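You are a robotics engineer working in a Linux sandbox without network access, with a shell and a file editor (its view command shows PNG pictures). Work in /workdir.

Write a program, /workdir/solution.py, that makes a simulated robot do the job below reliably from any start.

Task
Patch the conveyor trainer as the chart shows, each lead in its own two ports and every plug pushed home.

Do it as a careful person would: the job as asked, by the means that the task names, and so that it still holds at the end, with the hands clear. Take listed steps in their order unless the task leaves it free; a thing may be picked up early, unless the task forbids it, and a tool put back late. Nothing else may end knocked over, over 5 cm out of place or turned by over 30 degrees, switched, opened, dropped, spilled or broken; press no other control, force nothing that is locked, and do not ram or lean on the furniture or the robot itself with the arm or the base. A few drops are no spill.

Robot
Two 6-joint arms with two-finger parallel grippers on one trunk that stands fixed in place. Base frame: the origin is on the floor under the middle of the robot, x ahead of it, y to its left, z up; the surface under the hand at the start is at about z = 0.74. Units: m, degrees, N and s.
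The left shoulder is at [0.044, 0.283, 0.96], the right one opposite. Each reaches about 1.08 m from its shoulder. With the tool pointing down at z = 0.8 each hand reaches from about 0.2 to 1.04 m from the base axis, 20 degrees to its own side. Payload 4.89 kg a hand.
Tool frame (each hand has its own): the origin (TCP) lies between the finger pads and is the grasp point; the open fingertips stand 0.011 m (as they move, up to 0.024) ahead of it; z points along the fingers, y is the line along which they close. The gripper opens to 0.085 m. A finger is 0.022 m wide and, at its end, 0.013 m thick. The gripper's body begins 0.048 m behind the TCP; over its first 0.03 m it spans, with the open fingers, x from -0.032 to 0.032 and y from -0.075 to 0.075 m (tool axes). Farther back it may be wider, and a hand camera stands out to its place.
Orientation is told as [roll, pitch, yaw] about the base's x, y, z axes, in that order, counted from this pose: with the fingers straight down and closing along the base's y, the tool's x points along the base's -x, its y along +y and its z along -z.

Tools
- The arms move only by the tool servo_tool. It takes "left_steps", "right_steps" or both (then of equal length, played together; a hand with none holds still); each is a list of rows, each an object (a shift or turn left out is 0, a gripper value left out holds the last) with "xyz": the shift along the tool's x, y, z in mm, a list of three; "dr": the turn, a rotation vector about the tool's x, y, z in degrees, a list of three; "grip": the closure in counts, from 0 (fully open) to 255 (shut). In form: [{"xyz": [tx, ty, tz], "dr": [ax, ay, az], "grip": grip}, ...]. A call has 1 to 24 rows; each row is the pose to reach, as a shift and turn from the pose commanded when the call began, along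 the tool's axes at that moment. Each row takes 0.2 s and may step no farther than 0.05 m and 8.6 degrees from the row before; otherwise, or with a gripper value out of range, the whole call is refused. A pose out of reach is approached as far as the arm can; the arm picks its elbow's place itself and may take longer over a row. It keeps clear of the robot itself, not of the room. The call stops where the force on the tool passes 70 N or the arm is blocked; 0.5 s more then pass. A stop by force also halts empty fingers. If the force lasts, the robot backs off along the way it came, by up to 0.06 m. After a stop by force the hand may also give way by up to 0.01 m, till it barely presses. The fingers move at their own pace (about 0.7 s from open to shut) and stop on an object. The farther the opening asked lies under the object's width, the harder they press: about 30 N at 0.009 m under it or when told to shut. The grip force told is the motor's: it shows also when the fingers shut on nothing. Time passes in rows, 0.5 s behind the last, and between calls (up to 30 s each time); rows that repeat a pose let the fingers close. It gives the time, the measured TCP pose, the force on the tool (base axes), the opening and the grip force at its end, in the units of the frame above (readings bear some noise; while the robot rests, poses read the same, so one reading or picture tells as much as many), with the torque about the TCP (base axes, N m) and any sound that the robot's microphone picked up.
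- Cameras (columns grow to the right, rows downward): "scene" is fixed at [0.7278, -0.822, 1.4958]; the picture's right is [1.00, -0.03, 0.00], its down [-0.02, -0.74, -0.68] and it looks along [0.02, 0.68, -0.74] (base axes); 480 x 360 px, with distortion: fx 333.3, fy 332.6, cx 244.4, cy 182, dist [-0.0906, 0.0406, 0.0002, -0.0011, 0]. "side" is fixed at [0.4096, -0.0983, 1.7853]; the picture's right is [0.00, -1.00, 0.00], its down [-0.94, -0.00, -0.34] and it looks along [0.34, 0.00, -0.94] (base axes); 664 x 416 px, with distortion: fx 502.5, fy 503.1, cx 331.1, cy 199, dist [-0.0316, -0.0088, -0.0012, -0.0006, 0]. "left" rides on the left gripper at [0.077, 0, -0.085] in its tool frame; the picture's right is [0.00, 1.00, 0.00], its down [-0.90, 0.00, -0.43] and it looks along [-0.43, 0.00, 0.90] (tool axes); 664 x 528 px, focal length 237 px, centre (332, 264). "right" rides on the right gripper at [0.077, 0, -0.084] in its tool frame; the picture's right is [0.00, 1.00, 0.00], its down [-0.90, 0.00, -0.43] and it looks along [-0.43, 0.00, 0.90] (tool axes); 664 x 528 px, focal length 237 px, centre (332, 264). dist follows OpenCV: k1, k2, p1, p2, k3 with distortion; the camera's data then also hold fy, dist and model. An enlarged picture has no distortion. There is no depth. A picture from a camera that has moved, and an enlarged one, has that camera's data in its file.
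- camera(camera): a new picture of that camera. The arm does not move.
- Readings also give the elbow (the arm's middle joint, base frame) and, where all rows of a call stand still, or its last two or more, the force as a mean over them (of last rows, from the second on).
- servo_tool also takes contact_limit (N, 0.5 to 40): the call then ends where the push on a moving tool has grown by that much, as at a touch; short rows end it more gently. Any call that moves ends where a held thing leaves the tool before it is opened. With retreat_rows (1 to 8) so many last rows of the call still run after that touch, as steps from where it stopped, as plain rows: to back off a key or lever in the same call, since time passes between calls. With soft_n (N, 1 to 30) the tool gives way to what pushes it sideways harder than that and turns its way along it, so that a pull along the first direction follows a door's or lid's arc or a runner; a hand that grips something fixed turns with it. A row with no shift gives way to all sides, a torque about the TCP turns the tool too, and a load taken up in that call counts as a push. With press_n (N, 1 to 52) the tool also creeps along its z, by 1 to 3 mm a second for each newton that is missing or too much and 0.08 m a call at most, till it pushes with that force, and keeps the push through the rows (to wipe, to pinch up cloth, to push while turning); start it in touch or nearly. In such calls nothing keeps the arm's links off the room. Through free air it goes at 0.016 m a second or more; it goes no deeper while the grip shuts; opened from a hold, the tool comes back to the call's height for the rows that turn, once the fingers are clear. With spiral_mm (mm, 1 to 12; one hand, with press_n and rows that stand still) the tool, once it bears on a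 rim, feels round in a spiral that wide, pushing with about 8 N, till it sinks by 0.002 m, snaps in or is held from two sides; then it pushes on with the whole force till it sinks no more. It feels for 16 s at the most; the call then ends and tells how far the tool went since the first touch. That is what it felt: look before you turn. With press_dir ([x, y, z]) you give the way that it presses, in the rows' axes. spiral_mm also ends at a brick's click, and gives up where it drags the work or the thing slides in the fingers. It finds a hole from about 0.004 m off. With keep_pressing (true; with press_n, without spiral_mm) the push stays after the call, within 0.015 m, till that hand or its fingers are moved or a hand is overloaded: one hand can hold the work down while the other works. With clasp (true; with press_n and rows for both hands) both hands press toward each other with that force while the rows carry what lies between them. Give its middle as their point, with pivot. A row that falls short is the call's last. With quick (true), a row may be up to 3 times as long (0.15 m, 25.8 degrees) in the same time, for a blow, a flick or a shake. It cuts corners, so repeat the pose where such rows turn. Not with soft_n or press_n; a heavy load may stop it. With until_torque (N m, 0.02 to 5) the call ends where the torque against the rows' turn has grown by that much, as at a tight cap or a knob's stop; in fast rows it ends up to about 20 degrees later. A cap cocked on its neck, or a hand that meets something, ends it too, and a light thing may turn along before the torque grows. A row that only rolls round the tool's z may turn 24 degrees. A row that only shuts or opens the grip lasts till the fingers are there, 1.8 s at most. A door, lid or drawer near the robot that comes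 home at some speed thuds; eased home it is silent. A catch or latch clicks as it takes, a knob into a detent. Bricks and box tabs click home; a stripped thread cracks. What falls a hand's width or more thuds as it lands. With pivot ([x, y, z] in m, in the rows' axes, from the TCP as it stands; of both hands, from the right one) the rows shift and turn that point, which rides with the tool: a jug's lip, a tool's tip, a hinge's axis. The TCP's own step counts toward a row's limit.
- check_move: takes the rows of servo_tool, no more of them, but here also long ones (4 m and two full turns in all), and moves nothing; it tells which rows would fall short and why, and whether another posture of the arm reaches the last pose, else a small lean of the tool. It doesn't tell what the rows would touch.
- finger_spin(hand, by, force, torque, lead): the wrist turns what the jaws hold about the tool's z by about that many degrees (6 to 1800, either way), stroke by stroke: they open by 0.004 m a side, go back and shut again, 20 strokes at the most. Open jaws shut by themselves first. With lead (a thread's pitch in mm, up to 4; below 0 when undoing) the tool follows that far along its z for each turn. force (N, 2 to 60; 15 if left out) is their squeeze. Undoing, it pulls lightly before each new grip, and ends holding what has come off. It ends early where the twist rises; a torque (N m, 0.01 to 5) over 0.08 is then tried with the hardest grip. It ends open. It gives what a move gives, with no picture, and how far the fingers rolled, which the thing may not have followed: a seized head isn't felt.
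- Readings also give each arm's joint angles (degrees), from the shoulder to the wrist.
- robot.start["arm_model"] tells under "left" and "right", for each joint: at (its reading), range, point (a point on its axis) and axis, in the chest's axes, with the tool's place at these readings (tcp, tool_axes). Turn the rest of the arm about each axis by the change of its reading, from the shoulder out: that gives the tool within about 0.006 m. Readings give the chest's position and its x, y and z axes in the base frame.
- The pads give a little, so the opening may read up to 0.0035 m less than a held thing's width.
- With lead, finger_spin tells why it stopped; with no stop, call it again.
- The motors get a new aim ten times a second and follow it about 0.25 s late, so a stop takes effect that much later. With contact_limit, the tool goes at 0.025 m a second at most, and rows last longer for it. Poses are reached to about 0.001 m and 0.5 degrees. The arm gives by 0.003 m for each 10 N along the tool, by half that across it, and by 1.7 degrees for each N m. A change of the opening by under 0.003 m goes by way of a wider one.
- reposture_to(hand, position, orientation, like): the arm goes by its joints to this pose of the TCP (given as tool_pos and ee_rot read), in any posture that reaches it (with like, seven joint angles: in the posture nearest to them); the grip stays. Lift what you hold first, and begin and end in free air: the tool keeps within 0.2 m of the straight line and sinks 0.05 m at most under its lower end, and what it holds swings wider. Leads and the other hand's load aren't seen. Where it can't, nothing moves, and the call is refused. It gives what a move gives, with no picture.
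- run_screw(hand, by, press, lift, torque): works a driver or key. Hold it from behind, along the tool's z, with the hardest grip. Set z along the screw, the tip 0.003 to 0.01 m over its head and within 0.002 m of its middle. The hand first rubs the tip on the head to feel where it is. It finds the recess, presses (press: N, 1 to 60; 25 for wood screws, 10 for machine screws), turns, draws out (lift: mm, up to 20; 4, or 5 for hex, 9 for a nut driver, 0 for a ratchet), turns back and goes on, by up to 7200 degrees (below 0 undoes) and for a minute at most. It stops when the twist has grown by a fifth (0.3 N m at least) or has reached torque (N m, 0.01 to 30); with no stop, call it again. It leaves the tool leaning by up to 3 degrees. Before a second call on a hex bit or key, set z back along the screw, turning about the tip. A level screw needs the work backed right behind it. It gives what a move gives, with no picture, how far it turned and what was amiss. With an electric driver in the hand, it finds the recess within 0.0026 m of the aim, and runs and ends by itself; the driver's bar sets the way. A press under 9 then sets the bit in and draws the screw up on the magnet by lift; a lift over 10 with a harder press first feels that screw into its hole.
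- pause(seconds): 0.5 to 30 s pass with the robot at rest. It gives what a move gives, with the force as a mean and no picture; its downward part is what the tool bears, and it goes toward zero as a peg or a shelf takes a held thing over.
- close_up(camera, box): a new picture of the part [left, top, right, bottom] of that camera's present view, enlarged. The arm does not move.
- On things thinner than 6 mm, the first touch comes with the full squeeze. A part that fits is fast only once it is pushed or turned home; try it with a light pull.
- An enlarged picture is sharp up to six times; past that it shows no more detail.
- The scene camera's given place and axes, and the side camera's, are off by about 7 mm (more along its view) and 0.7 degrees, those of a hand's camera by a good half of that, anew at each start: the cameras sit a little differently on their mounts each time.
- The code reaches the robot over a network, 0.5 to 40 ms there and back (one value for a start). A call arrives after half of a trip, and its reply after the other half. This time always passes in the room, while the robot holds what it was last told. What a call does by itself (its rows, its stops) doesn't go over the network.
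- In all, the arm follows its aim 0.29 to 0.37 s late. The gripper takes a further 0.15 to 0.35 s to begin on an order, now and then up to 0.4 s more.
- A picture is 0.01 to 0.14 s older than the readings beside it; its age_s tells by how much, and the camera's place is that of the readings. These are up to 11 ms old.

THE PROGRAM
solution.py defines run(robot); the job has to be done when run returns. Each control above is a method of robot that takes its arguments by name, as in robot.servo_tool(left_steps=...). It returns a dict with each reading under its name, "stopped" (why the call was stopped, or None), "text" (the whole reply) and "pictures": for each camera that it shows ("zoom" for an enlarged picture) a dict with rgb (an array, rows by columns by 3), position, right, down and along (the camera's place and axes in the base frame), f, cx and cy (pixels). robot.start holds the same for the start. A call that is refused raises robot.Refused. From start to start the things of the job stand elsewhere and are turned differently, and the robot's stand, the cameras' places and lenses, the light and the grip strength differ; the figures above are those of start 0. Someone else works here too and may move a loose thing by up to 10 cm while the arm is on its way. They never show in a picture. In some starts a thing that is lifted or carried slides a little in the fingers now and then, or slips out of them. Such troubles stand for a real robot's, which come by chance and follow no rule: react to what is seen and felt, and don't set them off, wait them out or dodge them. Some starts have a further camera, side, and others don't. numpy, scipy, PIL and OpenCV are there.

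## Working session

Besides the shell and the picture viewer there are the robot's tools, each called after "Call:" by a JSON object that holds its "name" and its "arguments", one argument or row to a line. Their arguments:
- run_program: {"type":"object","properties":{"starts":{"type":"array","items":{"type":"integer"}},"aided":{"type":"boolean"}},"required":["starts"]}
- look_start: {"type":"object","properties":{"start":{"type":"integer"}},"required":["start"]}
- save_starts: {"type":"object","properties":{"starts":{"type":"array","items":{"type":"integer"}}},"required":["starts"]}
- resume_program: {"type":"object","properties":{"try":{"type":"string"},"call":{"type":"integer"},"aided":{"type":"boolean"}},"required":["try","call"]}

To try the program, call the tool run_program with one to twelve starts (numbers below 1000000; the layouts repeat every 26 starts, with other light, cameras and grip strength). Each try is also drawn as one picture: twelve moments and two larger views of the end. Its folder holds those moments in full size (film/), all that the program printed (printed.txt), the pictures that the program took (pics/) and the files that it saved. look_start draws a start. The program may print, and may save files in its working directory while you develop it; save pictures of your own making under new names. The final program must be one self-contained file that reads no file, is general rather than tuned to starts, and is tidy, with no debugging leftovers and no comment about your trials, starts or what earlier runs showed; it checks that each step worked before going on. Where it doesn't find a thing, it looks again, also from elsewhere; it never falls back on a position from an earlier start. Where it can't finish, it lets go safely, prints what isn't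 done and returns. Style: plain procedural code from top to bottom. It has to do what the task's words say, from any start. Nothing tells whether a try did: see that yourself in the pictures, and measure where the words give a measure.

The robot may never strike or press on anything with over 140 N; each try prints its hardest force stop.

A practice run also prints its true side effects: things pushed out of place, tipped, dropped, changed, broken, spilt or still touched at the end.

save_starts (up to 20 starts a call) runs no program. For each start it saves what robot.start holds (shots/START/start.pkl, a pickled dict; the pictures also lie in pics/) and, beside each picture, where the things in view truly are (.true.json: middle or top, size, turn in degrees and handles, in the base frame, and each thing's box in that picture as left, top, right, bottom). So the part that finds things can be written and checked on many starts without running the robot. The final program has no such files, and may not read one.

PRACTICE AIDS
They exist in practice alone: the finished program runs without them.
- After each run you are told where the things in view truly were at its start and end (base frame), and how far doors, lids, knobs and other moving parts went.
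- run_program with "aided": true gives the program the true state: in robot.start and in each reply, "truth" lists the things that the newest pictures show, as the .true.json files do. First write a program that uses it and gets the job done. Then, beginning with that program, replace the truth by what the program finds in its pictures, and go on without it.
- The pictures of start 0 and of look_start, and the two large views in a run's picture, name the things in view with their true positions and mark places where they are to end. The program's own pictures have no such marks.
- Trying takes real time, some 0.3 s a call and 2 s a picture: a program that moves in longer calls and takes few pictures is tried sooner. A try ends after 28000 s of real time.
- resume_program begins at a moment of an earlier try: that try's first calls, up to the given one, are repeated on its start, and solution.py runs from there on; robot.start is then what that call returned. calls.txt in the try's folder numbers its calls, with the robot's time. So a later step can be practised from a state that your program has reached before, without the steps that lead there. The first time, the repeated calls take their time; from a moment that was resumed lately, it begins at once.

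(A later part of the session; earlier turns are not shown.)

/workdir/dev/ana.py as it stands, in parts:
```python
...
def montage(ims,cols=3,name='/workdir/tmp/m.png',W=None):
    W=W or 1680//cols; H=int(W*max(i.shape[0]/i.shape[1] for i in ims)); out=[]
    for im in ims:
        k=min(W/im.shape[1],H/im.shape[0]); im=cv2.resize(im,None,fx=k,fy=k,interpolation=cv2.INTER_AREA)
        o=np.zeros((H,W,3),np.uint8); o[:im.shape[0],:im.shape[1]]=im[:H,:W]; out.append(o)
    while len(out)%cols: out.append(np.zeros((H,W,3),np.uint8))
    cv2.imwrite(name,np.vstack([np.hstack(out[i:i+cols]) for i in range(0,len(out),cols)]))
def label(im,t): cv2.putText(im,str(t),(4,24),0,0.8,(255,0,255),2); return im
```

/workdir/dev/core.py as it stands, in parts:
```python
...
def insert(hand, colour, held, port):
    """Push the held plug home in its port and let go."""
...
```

Call:
{"name": "run_program", "arguments": {
  "starts": [52,53,54,55,56,57,58,59,60,61,62,63]
}}

```text
start 52: the program ran to its end; ended at 737 s after 345 calls; force stops 0; side effects: none; picture: runs/026_start52/film.png
truly, at the start (base frame, m): yellow lead middle [0.688, 0.159, 0.743]; yellow plug middle [0.69, 0.307, 0.746], turned 180.0 degrees; yellow plug middle [0.686, 0.01, 0.746], turned 180.0 degrees; blue lead middle [0.705, -0.358, 0.743]; blue plug middle [0.708, -0.21, 0.746], turned 179.0 degrees; blue plug middle [0.702, -0.507, 0.746], turned 179.0 degrees; green lead middle [0.724, 0.075, 0.743]; green plug middle [0.717, 0.223, 0.746], turned -176.0 degrees; green plug middle [0.732, -0.074, 0.746], turned -176.0 degrees; red lead middle [0.744, -0.29, 0.743]; red plug middle [0.729, -0.143, 0.746], turned -174.0 degrees; red plug middle [0.758, -0.438, 0.746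], turned -174.0 degrees; white lead middle [0.821, 0.151, 0.743]; white plug middle [0.872, 0.291, 0.746], turned 161.0 degrees; white plug middle [0.772, 0.011, 0.746], turned 161.0 degrees
truly, at the end (base frame, m): yellow lead middle [0.891, -0.041, 0.831]; yellow plug middle [0.859, 0.028, 0.788], turned 43.0 degrees; yellow plug middle [0.921, -0.036, 0.788], turned 124.0 degrees; blue lead middle [0.919, -0.025, 0.838]; blue plug middle [0.921, 0.029, 0.788], turned -77.0 degrees; blue plug middle [0.859, -0.036, 0.788], turned -96.0 degrees; green lead middle [0.907, -0.152, 0.86]; green plug middle [0.859, -0.164, 0.788], turned 47.0 degrees; green plug middle [0.921, -0.1, 0.788], turned 125.0 degrees; red lead middle [0.888, -0.165, 0.842]; red plug middle [0.921, -0.228, 0.788], turned 65.0 degrees; red plug middle [0.858, -0.1, 0.788], turned 96.0 degrees; white lead middle [0.927, -0.209, 0.829]; white plug middle [0.921, -0.163, 0.788], turned -56.0 degrees; white plug middle [0.859, -0.228, 0.788], turned -108.0 degrees
All leads are patched as the chart shows.

start 53: the program ran to its end; ended at 689 s after 322 calls; force stops 0; side effects: none; picture: runs/026_start53/film.png
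truly, at the start (base frame, m): yellow lead middle [0.633, 0.137, 0.743]; yellow plug middle [0.645, 0.285, 0.746], turned 175.0 degrees; yellow plug middle [0.62, -0.011, 0.746], turned 175.0 degrees; blue lead middle [0.611, -0.256, 0.743]; blue plug middle [0.604, -0.107, 0.746], turned -177.0 degrees; blue plug middle [0.617, -0.404, 0.746], turned -177.0 degrees; green lead middle [0.65, 0.068, 0.743]; green plug middle [0.652, 0.217, 0.746], turned 180.0 degrees; green plug middle [0.648, -0.08, 0.746], turned 180.0 degrees; red lead middle [0.748, -0.312, 0.743]; red plug middle [0.701, -0.172, 0.746], turned -161.0 degrees; red plug middle [0.796, -0.453, 0.746], turned -161.0 degrees; white lead middle [0.698, 0.196, 0.743]; white plug middle [0.68, 0.344, 0.746], turned -172.0 degrees; white plug middle [0.717, 0.049, 0.746], turned -172.0 degrees
truly, at the end (base frame, m): yellow lead middle [0.842, 0.009, 0.829]; yellow plug middle [0.809, 0.078, 0.788], turned 47.0 degrees; yellow plug middle [0.871, 0.014, 0.788], turned 126.0 degrees; blue lead middle [0.852, 0.022, 0.859]; blue plug middle [0.809, 0.014, 0.788], turned 40.0 degrees; blue plug middle [0.871, 0.078, 0.788], turned 115.0 degrees; green lead middle [0.857, -0.103, 0.859]; green plug middle [0.809, -0.114, 0.788], turned 49.0 degrees; green plug middle [0.871, -0.05, 0.788], turned 125.0 degrees; red lead middle [0.841, -0.116, 0.839]; red plug middle [0.809, -0.05, 0.788], turned -54.0 degrees; red plug middle [0.871, -0.179, 0.788], turned -114.0 degrees; white lead middle [0.878, -0.161, 0.828]; white plug middle [0.871, -0.114, 0.788], turned -56.0 degrees; white plug middle [0.809, -0.178, 0.788], turned -131.0 degrees
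All leads are patched as the chart shows.

start 54: the program ran to its end; ended at 725 s after 344 calls; force stops 0; side effects: none; picture: runs/026_start54/film.png
truly, at the start (base frame, m): yellow lead middle [0.615, 0.041, 0.743]; yellow plug middle [0.623, 0.189, 0.746], turned 177.0 degrees; yellow plug middle [0.607, -0.108, 0.746], turned 177.0 degrees; blue lead middle [0.688, -0.374, 0.743]; blue plug middle [0.677, -0.227, 0.746], turned -178.0 degrees; blue plug middle [0.709, -0.521, 0.746], turned -171.0 degrees; green lead middle [0.66, 0.034, 0.743]; green plug middle [0.66, 0.183, 0.746], turned -179.0 degrees; green plug middle [0.66, -0.114, 0.746], turned -179.0 degrees; red lead middle [0.649, -0.195, 0.743]; red plug middle [0.642, -0.047, 0.746], turned -177.0 degrees; red plug middle [0.659, -0.343, 0.746], turned -176.0 degrees; white lead middle [0.711, 0.148, 0.743]; white plug middle [0.723, 0.296, 0.746], turned 176.0 degrees; white plug middle [0.699, 0.0, 0.746], turned 176.0 degrees
truly, at the end (base frame, m): yellow lead middle [0.841, -0.041, 0.83]; yellow plug middle [0.809, 0.028, 0.788], turned 46.0 degrees; yellow plug middle [0.871, -0.036, 0.788], turned 126.0 degrees; blue lead middle [0.845, -0.026, 0.862]; blue plug middle [0.809, -0.036, 0.788], turned 40.0 degrees; blue plug middle [0.871, 0.028, 0.788], turned 101.0 degrees; green lead middle [0.86, -0.147, 0.862]; green plug middle [0.871, -0.1, 0.788], turned -55.0 degrees; green plug middle [0.809, -0.164, 0.788], turned -130.0 degrees; red lead middle [0.85, -0.167, 0.86]; red plug middle [0.871, -0.228, 0.788], turned 64.0 degrees; red plug middle [0.809, -0.1, 0.788], turned 140.0 degrees; white lead middle [0.878, -0.211, 0.828]; white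 plug middle [0.871, -0.164, 0.788], turned -54.0 degrees; white plug middle [0.809, -0.228, 0.788], turned -131.0 degrees
All leads are patched as the chart shows.

start 55: the program ran to its end; ended at 814 s after 399 calls; force stops 0; side effects: none; picture: runs/026_start55/film.png
truly, at the start (base frame, m): yellow lead middle [0.686, 0.284, 0.743]; yellow plug middle [0.691, 0.433, 0.746], turned 178.0 degrees; yellow plug middle [0.68, 0.136, 0.746], turned 178.0 degrees; blue lead middle [0.683, -0.164, 0.743]; blue plug middle [0.67, -0.016, 0.746], turned -174.0 degrees; blue plug middle [0.696, -0.312, 0.746], turned -174.0 degrees; green lead middle [0.73, 0.305, 0.743]; green plug middle [0.734, 0.453, 0.746], turned 179.0 degrees; green plug middle [0.725, 0.156, 0.746], turned 179.0 degrees; red lead middle [0.809, -0.132, 0.743]; red plug middle [0.787, 0.015, 0.746], turned -171.0 degrees; red plug middle [0.831, -0.279, 0.746], turned -171.0 degrees; white lead middle [0.829, 0.261, 0.744]; white plug middle [0.89, 0.395, 0.746], turned 156.0 degrees; white plug middle [0.775, 0.124, 0.746], turned -15.0 degrees
truly, at the end (base frame, m): yellow lead middle [0.89, 0.159, 0.831]; yellow plug middle [0.859, 0.228, 0.788], turned 38.0 degrees; yellow plug middle [0.921, 0.164, 0.788], turned 125.0 degrees; blue lead middle [0.901, 0.173, 0.86]; blue plug middle [0.921, 0.228, 0.788], turned -66.0 degrees; blue plug middle [0.859, 0.164, 0.788], turned -142.0 degrees; green lead middle [0.911, 0.055, 0.861]; green plug middle [0.859, 0.036, 0.788], turned 40.0 degrees; green plug middle [0.921, 0.1, 0.788], turned 125.0 degrees; red lead middle [0.899, 0.031, 0.859]; red plug middle [0.859, 0.1, 0.788], turned -49.0 degrees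; red plug middle [0.921, -0.028, 0.788], turned -125.0 degrees; white lead middle [0.803, 0.255, 0.745]; white plug middle [0.824, 0.345, 0.75], turned 121.0 degrees; white plug middle [0.767, 0.127, 0.746], turned -16.0 degrees
Setback: the white cable does not follow freely.
Setback: the white cable does not follow freely.
Setback: the white cable does not follow freely.
Setback: the white cable does not follow freely.
Setback: the white cable does not follow freely.
Setback: the white cable does not follow freely.
Setback: the white cable does not follow freely.
Setback: the white cable does not follow freely.
Setback: the white cable does not follow freely.
Setback: the white cable does not follow freely.
Not done: the white lead is not home in both of its ports.

start 56: the program ran to its end; ended at 787 s after 369 calls; force stops 0; side effects: none; picture: runs/026_start56/film.png
truly, at the start (base frame, m): yellow lead middle [0.615, 0.244, 0.743]; yellow plug middle [0.617, 0.393, 0.746], turned 180.0 degrees; yellow plug middle [0.613, 0.096, 0.746], turned 180.0 degrees; blue lead middle [0.762, -0.226, 0.743]; blue plug middle [0.743, -0.079, 0.746], turned -172.0 degrees; blue plug middle [0.781, -0.373, 0.746], turned -172.0 degrees; green lead middle [0.664, 0.18, 0.743]; green plug middle [0.664, 0.329, 0.746], turned -179.0 degrees; green plug middle [0.664, 0.032, 0.746], turned -179.0 degrees; red lead middle [0.617, -0.196, 0.743]; red plug middle [0.61, -0.047, 0.746], turned -177.0 degrees; red plug middle [0.623, -0.344, 0.746], turned -177.0 degrees; white lead middle [0.715, 0.174, 0.743]; white plug middle [0.716, 0.323, 0.746], turned -180.0 degrees; white plug middle [0.714, 0.026, 0.746], turned -180.0 degrees
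truly, at the end (base frame, m): yellow lead middle [0.839, 0.058, 0.833]; yellow plug middle [0.809, 0.128, 0.788], turned 33.0 degrees; yellow plug middle [0.871, 0.064, 0.788], turned 125.0 degrees; blue lead middle [0.846, 0.074, 0.862]; blue plug middle [0.809, 0.064, 0.788], turned 40.0 degrees; blue plug middle [0.871, 0.128, 0.788], turned 103.0 degrees; green lead middle [0.856, -0.052, 0.86]; green plug middle [0.809, -0.064, 0.788], turned 35.0 degrees; green plug middle [0.871, 0.0, 0.788], turned 125.0 degrees; red lead middle [0.841, -0.067, 0.84]; red plug middle [0.808, 0.0, 0.788], turned -51.0 degrees; red plug middle [0.871, -0.129, 0.788], turned -115.0 degrees; white lead middle [0.878, -0.111, 0.83]; white plug middle [0.871, -0.064, 0.788], turned -56.0 degrees; white plug middle [0.809, -0.128, 0.788], turned -136.0 degrees
Setback: the red plug has slipped out of the fingers.
All leads are patched as the chart shows.

start 57: the program ran to its end; ended at 719 s after 343 calls; force stops 0; side effects: none; picture: runs/026_start57/film.png
truly, at the start (base frame, m): yellow lead middle [0.654, 0.175, 0.743]; yellow plug middle [0.649, 0.324, 0.746], turned -178.0 degrees; yellow plug middle [0.659, 0.027, 0.746], turned -178.0 degrees; blue lead middle [0.73, -0.386, 0.744]; blue plug middle [0.756, -0.239, 0.746], turned -97.0 degrees; blue plug middle [0.704, -0.532, 0.746], turned 175.0 degrees; green lead middle [0.692, -0.011, 0.743]; green plug middle [0.729, 0.133, 0.746], turned 169.0 degrees; green plug middle [0.644, -0.151, 0.746], turned 159.0 degrees; red lead middle [0.73, -0.265, 0.743]; red plug middle [0.7, -0.121, 0.746], turned -172.0 degrees; red plug middle [0.756, -0.41, 0.746], turned -174.0 degrees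; white lead middle [0.753, 0.121, 0.743]; white plug middle [0.773, 0.269, 0.746], turned 173.0 degrees; white plug middle [0.732, -0.026, 0.746], turned 172.0 degrees
truly, at the end (base frame, m): yellow lead middle [0.841, -0.04, 0.829]; yellow plug middle [0.871, -0.036, 0.788], turned -57.0 degrees; yellow plug middle [0.809, 0.028, 0.788], turned -131.0 degrees; blue lead middle [0.87, -0.024, 0.835]; blue plug middle [0.871, 0.029, 0.788], turned -65.0 degrees; blue plug middle [0.809, -0.036, 0.788], turned -92.0 degrees; green lead middle [0.859, -0.141, 0.863]; green plug middle [0.809, -0.164, 0.788], turned 43.0 degrees; green plug middle [0.871, -0.099, 0.788], turned 126.0 degrees; red lead middle [0.848, -0.166, 0.857]; red plug middle [0.871, -0.228, 0.788], turned 63.0 degrees; red plug middle [0.809, -0.1, 0.788], turned 125.0 degrees; white lead middle [0.878, -0.21, 0.829]; white plug middle [0.871, -0.163, 0.788], turned -55.0 degrees; white plug middle [0.809, -0.228, 0.788], turned -133.0 degrees
All leads are patched as the chart shows.

start 58: the program ran to its end; ended at 753 s after 352 calls; force stops 0; side effects: none; picture: runs/026_start58/film.png
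truly, at the start (base frame, m): yellow lead middle [0.662, 0.116, 0.743]; yellow plug middle [0.659, 0.264, 0.746], turned -178.0 degrees; yellow plug middle [0.665, -0.033, 0.746], turned -178.0 degrees; blue lead middle [0.692, -0.264, 0.743]; blue plug middle [0.679, -0.116, 0.746], turned -174.0 degrees; blue plug middle [0.705, -0.412, 0.746], turned -174.0 degrees; green lead middle [0.729, 0.082, 0.743]; green plug middle [0.738, 0.23, 0.746], turned 177.0 degrees; green plug middle [0.719, -0.066, 0.746], turned 177.0 degrees; red lead middle [0.804, -0.371, 0.743]; red plug middle [0.778, -0.225, 0.746], turned -169.0 degrees; red plug middle [0.831, -0.517, 0.746], turned -169.0 degrees; white lead middle [0.764, 0.158, 0.743]; white plug middle [0.742, 0.304, 0.746], turned -171.0 degrees; white plug middle [0.787, 0.011, 0.746], turned -171.0 degrees
truly, at the end (base frame, m): yellow lead middle [0.892, -0.04, 0.831]; yellow plug middle [0.859, 0.028, 0.788], turned 44.0 degrees; yellow plug middle [0.921, -0.036, 0.788], turned 124.0 degrees; blue lead middle [0.919, -0.019, 0.838]; blue plug middle [0.859, -0.036, 0.788], turned 120.0 degrees; blue plug middle [0.921, 0.029, 0.788], turned 114.0 degrees; green lead middle [0.903, -0.155, 0.86]; green plug middle [0.859, -0.164, 0.788], turned 48.0 degrees; green plug middle [0.921, -0.099, 0.788], turned 125.0 degrees; red lead middle [0.913, -0.157, 0.852]; red plug middle [0.859, -0.1, 0.788], turned -26.0 degrees; red plug middle [0.921, -0.228, 0.788], turned -113.0 degrees; white lead middle [0.898, -0.164, 0.838]; white plug middle [0.921, -0.164, 0.788], turned 56.0 degrees; white plug middle [0.859, -0.228, 0.788], turned 139.0 degrees
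All leads are patched as the chart shows.

start 59: the program ran to its end; ended at 685 s after 324 calls; force stops 0; side effects: none; picture: runs/026_start59/film.png
truly, at the start (base frame, m): yellow lead middle [0.618, 0.14, 0.743]; yellow plug middle [0.629, 0.288, 0.746], turned 176.0 degrees; yellow plug middle [0.607, -0.008, 0.746], turned 176.0 degrees; blue lead middle [0.756, -0.168, 0.743]; blue plug middle [0.729, -0.022, 0.746], turned -169.0 degrees; blue plug middle [0.782, -0.314, 0.746], turned -169.0 degrees; green lead middle [0.675, 0.263, 0.743]; green plug middle [0.672, 0.412, 0.746], turned -178.0 degrees; green plug middle [0.678, 0.115, 0.746], turned -178.0 degrees; red lead middle [0.763, -0.267, 0.743]; red plug middle [0.751, -0.119, 0.746], turned -85.0 degrees; red plug middle [0.767, -0.416, 0.746], turned 180.0 degrees; white lead middle [0.708, 0.195, 0.743]; white plug middle [0.695, 0.343, 0.746], turned -174.0 degrees; white plug middle [0.721, 0.047, 0.746], turned -174.0 degrees
truly, at the end (base frame, m): yellow lead middle [0.839, 0.058, 0.833]; yellow plug middle [0.809, 0.128, 0.788], turned 29.0 degrees; yellow plug middle [0.871, 0.064, 0.788], turned 124.0 degrees; blue lead middle [0.849, 0.072, 0.86]; blue plug middle [0.809, 0.064, 0.788], turned 39.0 degrees; blue plug middle [0.871, 0.128, 0.788], turned 115.0 degrees; green lead middle [0.854, -0.046, 0.865]; green plug middle [0.871, 0.0, 0.788], turned -57.0 degrees; green plug middle [0.809, -0.064, 0.788], turned -134.0 degrees; red lead middle [0.84, -0.067, 0.859]; red plug middle [0.809, 0.0, 0.788], turned -71.0 degrees; red plug middle [0.871, -0.128, 0.788], turned -113.0 degrees; white lead middle [0.878, -0.111, 0.83]; white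 plug middle [0.871, -0.064, 0.788], turned -55.0 degrees; white plug middle [0.809, -0.128, 0.788], turned -131.0 degrees
All leads are patched as the chart shows.

start 60: the program ran to its end; ended at 752 s after 359 calls; force stops 0; side effects: none; picture: runs/026_start60/film.png
truly, at the start (base frame, m): yellow lead middle [0.711, 0.287, 0.743]; yellow plug middle [0.706, 0.435, 0.746], turned 180.0 degrees; yellow plug middle [0.703, 0.14, 0.747], turned -165.0 degrees; blue lead middle [0.644, -0.179, 0.743]; blue plug middle [0.634, -0.031, 0.746], turned -176.0 degrees; blue plug middle [0.653, -0.327, 0.746], turned -176.0 degrees; green lead middle [0.731, 0.186, 0.746]; green plug middle [0.786, 0.323, 0.746], turned 164.0 degrees; green plug middle [0.66, 0.055, 0.746], turned -35.0 degrees; red lead middle [0.731, -0.209, 0.743]; red plug middle [0.741, -0.061, 0.746], turned 176.0 degrees; red plug middle [0.721, -0.357, 0.746], turned 177.0 degrees; white lead middle [0.715, 0.171, 0.744]; white plug middle [0.72, 0.319, 0.747], turned -92.0 degrees; white plug middle [0.711, 0.022, 0.746], turned 177.0 degrees
truly, at the end (base frame, m): yellow lead middle [0.841, 0.059, 0.832]; yellow plug middle [0.871, 0.064, 0.788], turned 35.0 degrees; yellow plug middle [0.809, 0.128, 0.788], turned 130.0 degrees; blue lead middle [0.848, 0.072, 0.86]; blue plug middle [0.871, 0.128, 0.788], turned -66.0 degrees; blue plug middle [0.809, 0.064, 0.788], turned -165.0 degrees; green lead middle [0.858, -0.052, 0.857]; green plug middle [0.809, -0.064, 0.788], turned -42.0 degrees; green plug middle [0.871, 0.0, 0.788], turned -145.0 degrees; red lead middle [0.839, -0.066, 0.838]; red plug middle [0.809, 0.0, 0.788], turned -53.0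 degrees; red plug middle [0.871, -0.128, 0.788], turned -115.0 degrees; white lead middle [0.88, -0.107, 0.83]; white plug middle [0.809, -0.128, 0.788], turned 44.0 degrees; white plug middle [0.871, -0.064, 0.788], turned 125.0 degrees
Setback: the green plug has slipped out of the fingers.
Setback: the blue plug has slipped out of the fingers.
All leads are patched as the chart shows.

start 61: the program ran to its end; ended at 761 s after 362 calls; force stops 0; side effects: none; picture: runs/026_start61/film.png
truly, at the start (base frame, m): yellow lead middle [0.639, 0.257, 0.743]; yellow plug middle [0.633, 0.405, 0.746], turned -178.0 degrees; yellow plug middle [0.644, 0.108, 0.746], turned -178.0 degrees; blue lead middle [0.73, -0.174, 0.743]; blue plug middle [0.725, -0.026, 0.746], turned -178.0 degrees; blue plug middle [0.735, -0.323, 0.746], turned -178.0 degrees; green lead middle [0.662, 0.175, 0.743]; green plug middle [0.67, 0.323, 0.746], turned 178.0 degrees; green plug middle [0.654, 0.027, 0.746], turned 178.0 degrees; red lead middle [0.617, -0.11, 0.743]; red plug middle [0.621, 0.038, 0.746], turned 179.0 degrees; red plug middle [0.613, -0.259, 0.746], turned 179.0 degrees; white lead middle [0.71, 0.258, 0.743]; white plug middle [0.688, 0.405, 0.746], turned -171.0 degrees; white plug middle [0.732, 0.111, 0.746], turned -171.0 degrees
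truly, at the end (base frame, m): yellow lead middle [0.839, 0.059, 0.831]; yellow plug middle [0.871, 0.064, 0.788], turned -55.0 degrees; yellow plug middle [0.809, 0.128, 0.788], turned -141.0 degrees; blue lead middle [0.849, 0.073, 0.861]; blue plug middle [0.809, 0.064, 0.788], turned 39.0 degrees; blue plug middle [0.871, 0.128, 0.788], turned 105.0 degrees; green lead middle [0.856, -0.049, 0.862]; green plug middle [0.809, -0.064, 0.788], turned 29.0 degrees; green plug middle [0.871, 0.001, 0.788], turned 125.0 degrees; red lead middle [0.841, -0.067, 0.847]; red plug middle [0.871, -0.128, 0.788], turned 65.0 degrees; red plug middle [0.808, 0.0, 0.788], turned 113.0 degrees; white lead middle [0.878, -0.11, 0.828]; white plug middle [0.871, -0.064, 0.788], turned -55.0 degrees; white plug middle [0.809, -0.128, 0.788], turned -134.0 degrees
Setback: the green plug has slipped out of the fingers.
Setback: the blue plug has slipped out of the fingers.
All leads are patched as the chart shows.

start 62: the program ran to its end; ended at 692 s after 326 calls; force stops 0; side effects: none; picture: runs/026_start62/film.png
truly, at the start (base frame, m): yellow lead middle [0.626, 0.05, 0.743]; yellow plug middle [0.643, 0.197, 0.746], turned 174.0 degrees; yellow plug middle [0.606, -0.097, 0.746], turned 168.0 degrees; blue lead middle [0.64, -0.304, 0.743]; blue plug middle [0.675, -0.16, 0.747], turned -172.0 degrees; blue plug middle [0.618, -0.451, 0.746], turned 173.0 degrees; green lead middle [0.656, 0.193, 0.743]; green plug middle [0.642, 0.341, 0.746], turned -174.0 degrees; green plug middle [0.67, 0.045, 0.746], turned -174.0 degrees; red lead middle [0.652, -0.151, 0.745]; red plug middle [0.612, -0.008, 0.748], turned 11.0 degrees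; red plug middle [0.683, -0.297, 0.746], turned -168.0 degrees; white lead middle [0.697, 0.084, 0.743]; white plug middle [0.69, 0.233, 0.746], turned -177.0 degrees; white plug middle [0.704, -0.064, 0.746], turned -177.0 degrees
truly, at the end (base frame, m): yellow lead middle [0.842, 0.009, 0.831]; yellow plug middle [0.809, 0.078, 0.788], turned 44.0 degrees; yellow plug middle [0.871, 0.014, 0.788], turned 125.0 degrees; blue lead middle [0.849, 0.026, 0.858]; blue plug middle [0.809, 0.014, 0.788], turned -96.0 degrees; blue plug middle [0.871, 0.079, 0.788], turned -119.0 degrees; green lead middle [0.859, -0.102, 0.859]; green plug middle [0.871, -0.049, 0.788], turned -55.0 degrees; green plug middle [0.809, -0.114, 0.788], turned -129.0 degrees; red lead middle [0.823, -0.106, 0.848]; red plug middle [0.809, -0.05, 0.788], turned -130.0 degrees; red plug middle [0.871, -0.178, 0.788], turned -24.0 degrees; white lead middle [0.878, -0.16, 0.829]; white plug middle [0.871, -0.113, 0.788], turned -55.0 degrees; white plug middle [0.809, -0.178, 0.788], turned -152.0 degrees
All leads are patched as the chart shows.

start 63: the program ran to its end; ended at 1247 s after 585 calls; force stops 0; side effects: none; picture: runs/026_start63/film.png
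truly, at the start (base frame, m): yellow lead middle [0.621, 0.149, 0.743]; yellow plug middle [0.633, 0.297, 0.746], turned 176.0 degrees; yellow plug middle [0.609, 0.001, 0.746], turned 176.0 degrees; blue lead middle [0.722, -0.314, 0.744]; blue plug middle [0.751, -0.17, 0.746], turned 164.0 degrees; blue plug middle [0.724, -0.462, 0.746], turned 5.0 degrees; green lead middle [0.724, 0.283, 0.743]; green plug middle [0.76, 0.427, 0.746], turned 167.0 degrees; green plug middle [0.688, 0.139, 0.746], turned 167.0 degrees; red lead middle [0.728, -0.27, 0.743]; red plug middle [0.685, -0.13, 0.746], turned -170.0 degrees; red plug middle [0.779, -0.408, 0.746], turned -162.0 degrees; white lead middle [0.749, 0.141, 0.743]; white plug middle [0.782, 0.286, 0.746], turned 168.0 degrees; white plug middle [0.717, -0.004, 0.746], turned 168.0 degrees
truly, at the end (base frame, m): yellow lead middle [0.853, 0.085, 0.804]; yellow plug middle [0.809, 0.128, 0.788], turned 39.0 degrees; yellow plug middle [0.871, 0.064, 0.788], turned 124.0 degrees; blue lead middle [0.853, 0.072, 0.859]; blue plug middle [0.871, 0.128, 0.788], turned -81.0 degrees; blue plug middle [0.809, 0.064, 0.788], turned -140.0 degrees; green lead middle [0.856, -0.056, 0.858]; green plug middle [0.809, -0.064, 0.788], turned 44.0 degrees; green plug middle [0.871, 0.0, 0.788], turned 126.0 degrees; red lead middle [0.823, -0.077, 0.813]; red plug middle [0.871, -0.128, 0.788], turned 31.0 degrees; red plug middle [0.809, 0.0, 0.788], turned 41.0 degrees; white lead middle [0.875, -0.108, 0.813]; white plug middle [0.871, -0.064, 0.788], turned -54.0 degrees; white plug middle [0.809, -0.128, 0.788], turned -133.0 degrees
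Setback: the fingers met something 7 mm short of the red plug.
Setback: the fingers closed to 0.0 mm on the red plug.
Setback: there is no place to lay the red plug.
Setback: there is no place to lay the red plug.
Setback: the red plug has slipped out of the fingers.
Setback: no loose red plug can be taken.
Setback: no loose red plug can be taken.
Setback: the right hand did not arrive (it fell short).
Setback: no loose red plug can be taken.
Setback: no loose red plug can be taken.
Setback: no loose red plug can be taken.
All leads are patched as the chart shows.
```

View /workdir/runs/026_start63/film.png

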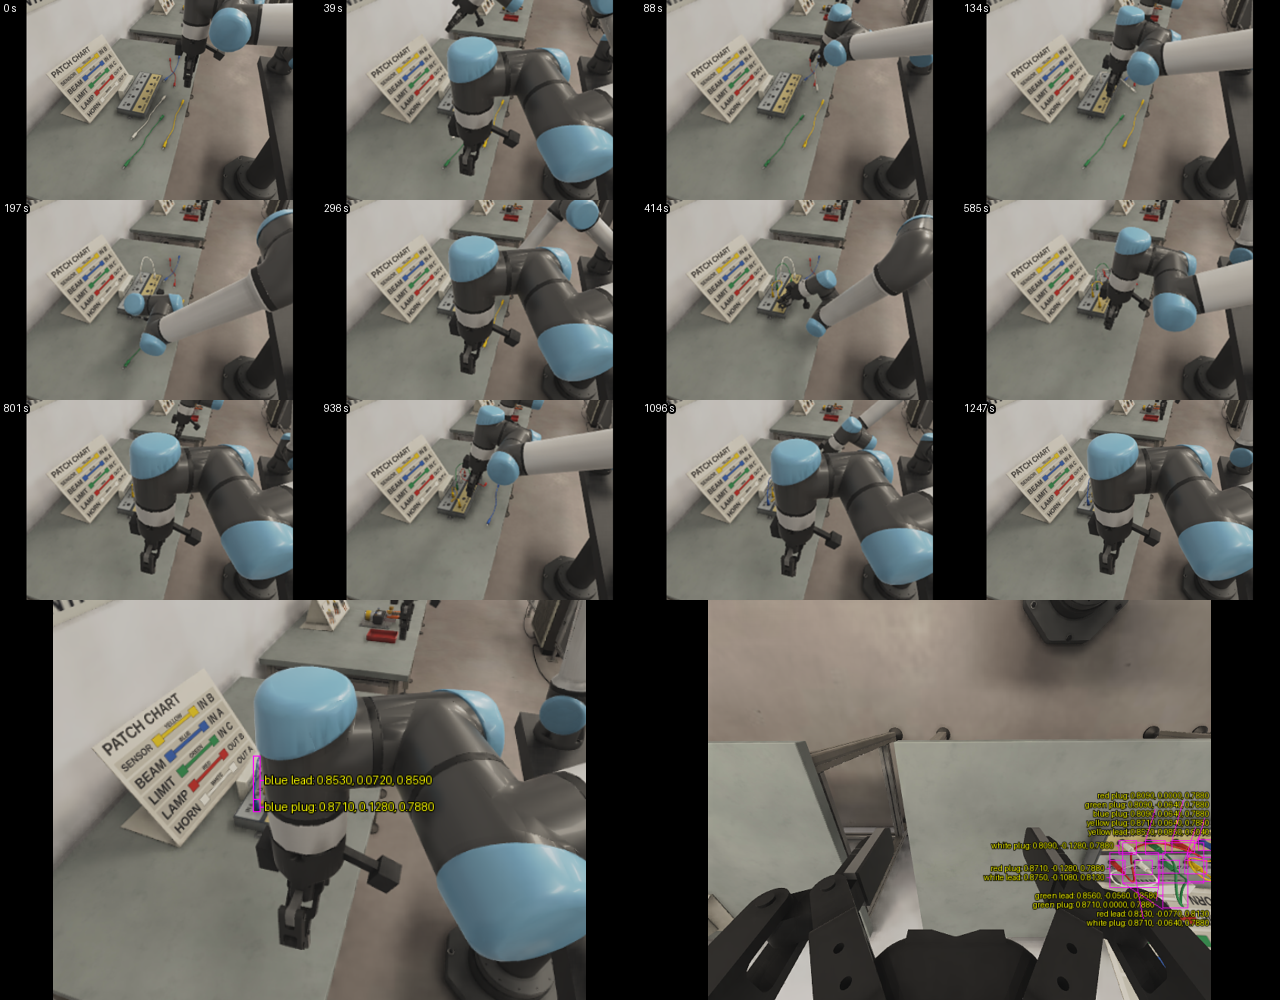

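```bash
cd /workdir && cp solution.py dev/final_v1.py && ls runs/026_start63/pics | wc -l && ls runs/026_start63/pics | grep png | tr '\n' ' ' | cut -c1-3500
```

```text
338
000_left.png 000_right.png 000_scene.png 000_side.png 003_left.png 006_zoom.png 008_zoom.png 011_zoom.png 013_zoom.png 017_zoom.png 020_zoom.png 022_zoom.png 025_zoom.png 028_zoom.png 030_right.png 033_left.png 037_zoom.png 039_zoom.png 044_zoom.png 061_zoom.png 062_zoom.png 067_zoom.png 068_zoom.png 077_left.png 080_right.png 083_zoom.png 086_zoom.png 089_zoom.png 100_zoom.png 101_zoom.png 109_right.png 111_left.png 115_zoom.png 117_zoom.png 121_zoom.png 135_zoom.png 136_zoom.png 144_left.png 146_right.png 150_zoom.png 152_zoom.png 155_zoom.png 165_zoom.png 166_zoom.png 174_right.png 176_left.png 179_zoom.png 181_zoom.png 185_zoom.png 199_zoom.png 200_zoom.png 208_left.png 210_right.png 213_zoom.png 216_zoom.png 220_zoom.png 229_zoom.png 230_zoom.png 238_left.png 240_right.png 243_zoom.png 245_zoom.png 250_zoom.png 263_zoom.png 264_zoom.png 272_right.png 274_left.png 277_zoom.png 279_zoom.png 284_zoom.png 291_right.png 293_left.png 296_zoom.png 300_zoom.png 304_zoom.png 313_right.png 315_left.png 319_zoom.png 321_zoom.png 324_zoom.png 337_zoom.png 350_zoom.png 351_zoom.png 355_zoom.png 356_zoom.png 360_zoom.png 361_zoom.png 366_zoom.png 367_zoom.png 377_right.png 380_left.png 383_zoom.png 385_zoom.png 388_zoom.png 401_zoom.png 402_zoom.png 409_right.png 411_left.png 415_zoom.png 417_zoom.png 420_right.png 422_left.png 425_zoom.png 427_zoom.png 430_right.png 432_left.png 435_zoom.png 437_zoom.png 441_zoom.png 454_zoom.png 455_zoom.png 471_left.png 474_right.png 477_zoom.png 479_zoom.png 482_zoom.png 496_zoom.png 497_zoom.png 504_left.png 506_right.png 509_zoom.png 511_zoom.png 514_zoom.png 524_zoom.png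 525_zoom.png 532_zoom.png 533_zoom.png 534_zoom.png 535_zoom.png 536_zoom.png 537_zoom.png 538_zoom.png 539_zoom.png 540_zoom.png 543_zoom.png 545_right.png 547_left.png 550_zoom.png 552_zoom.png 555_right.png 557_left.png 561_zoom.png 563_zoom.png 566_left.png 568_right.png 571_zoom.png 573_zoom.png 577_zoom.png 590_zoom.png 591_zoom.png 598_right.png 600_left.png 603_zoom.png 605_zoom.png 609_zoom.png 619_zoom.png 620_zoom.png 627_zoom.png 628_zoom.png 629_zoom.png 630_zoom.png 631_zoom.png 632_zoom.png 633_zoom.png 634_zoom.png 635_zoom.png 636_zoom.png 639_zoom.png 640_zoom.png 
```

```bash
cd /workdir && cat > tmp/p.py <<'E'
import sys,glob; sys.path.insert(0,'dev')
from ana import *
cols=int(sys.argv[1]); d=glob.glob('runs/'+sys.argv[2]+'*')[0]; ims=[]
for n in sys.argv[3].split(','):
    f=glob.glob(f'{d}/pics/{int(n):03d}_*.png')[0]; im=cv2.imread(f)[::-1,::-1].copy()
    ims.append(label(im,f.split('/')[-1][:-4]))
montage(ims,cols)
E
python3 tmp/p.py 4 026_start63 272,284,291,304,313,324,337,350,351,355,356,360,361,366,367,377
```

```text
(no output)
```

View /workdir/tmp/m.png

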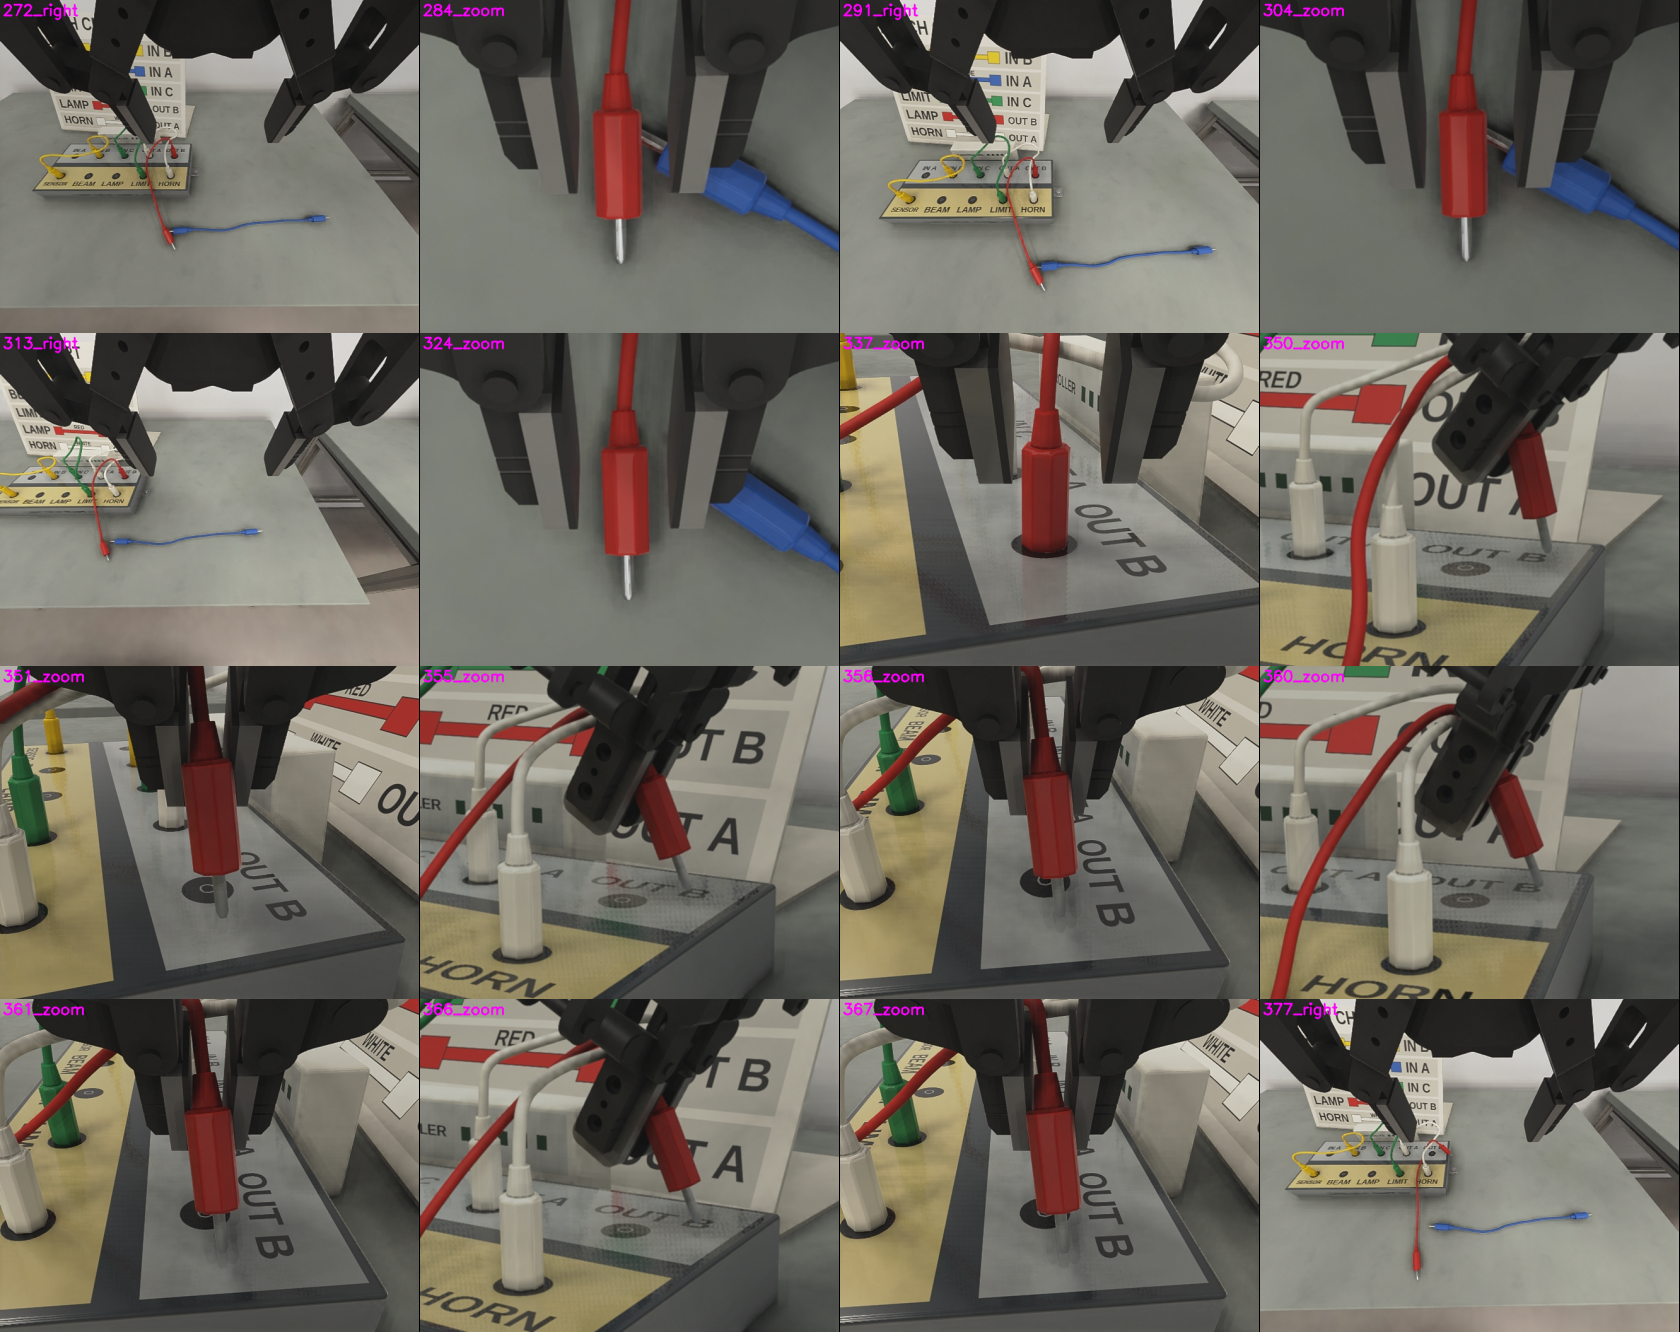

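```bash
cd /workdir && python3 tmp/p.py 4 026_start63 388,401,402,409,415,417,430,441,454,455,471,545,566,577,591,598
```

```text
(no output)
```

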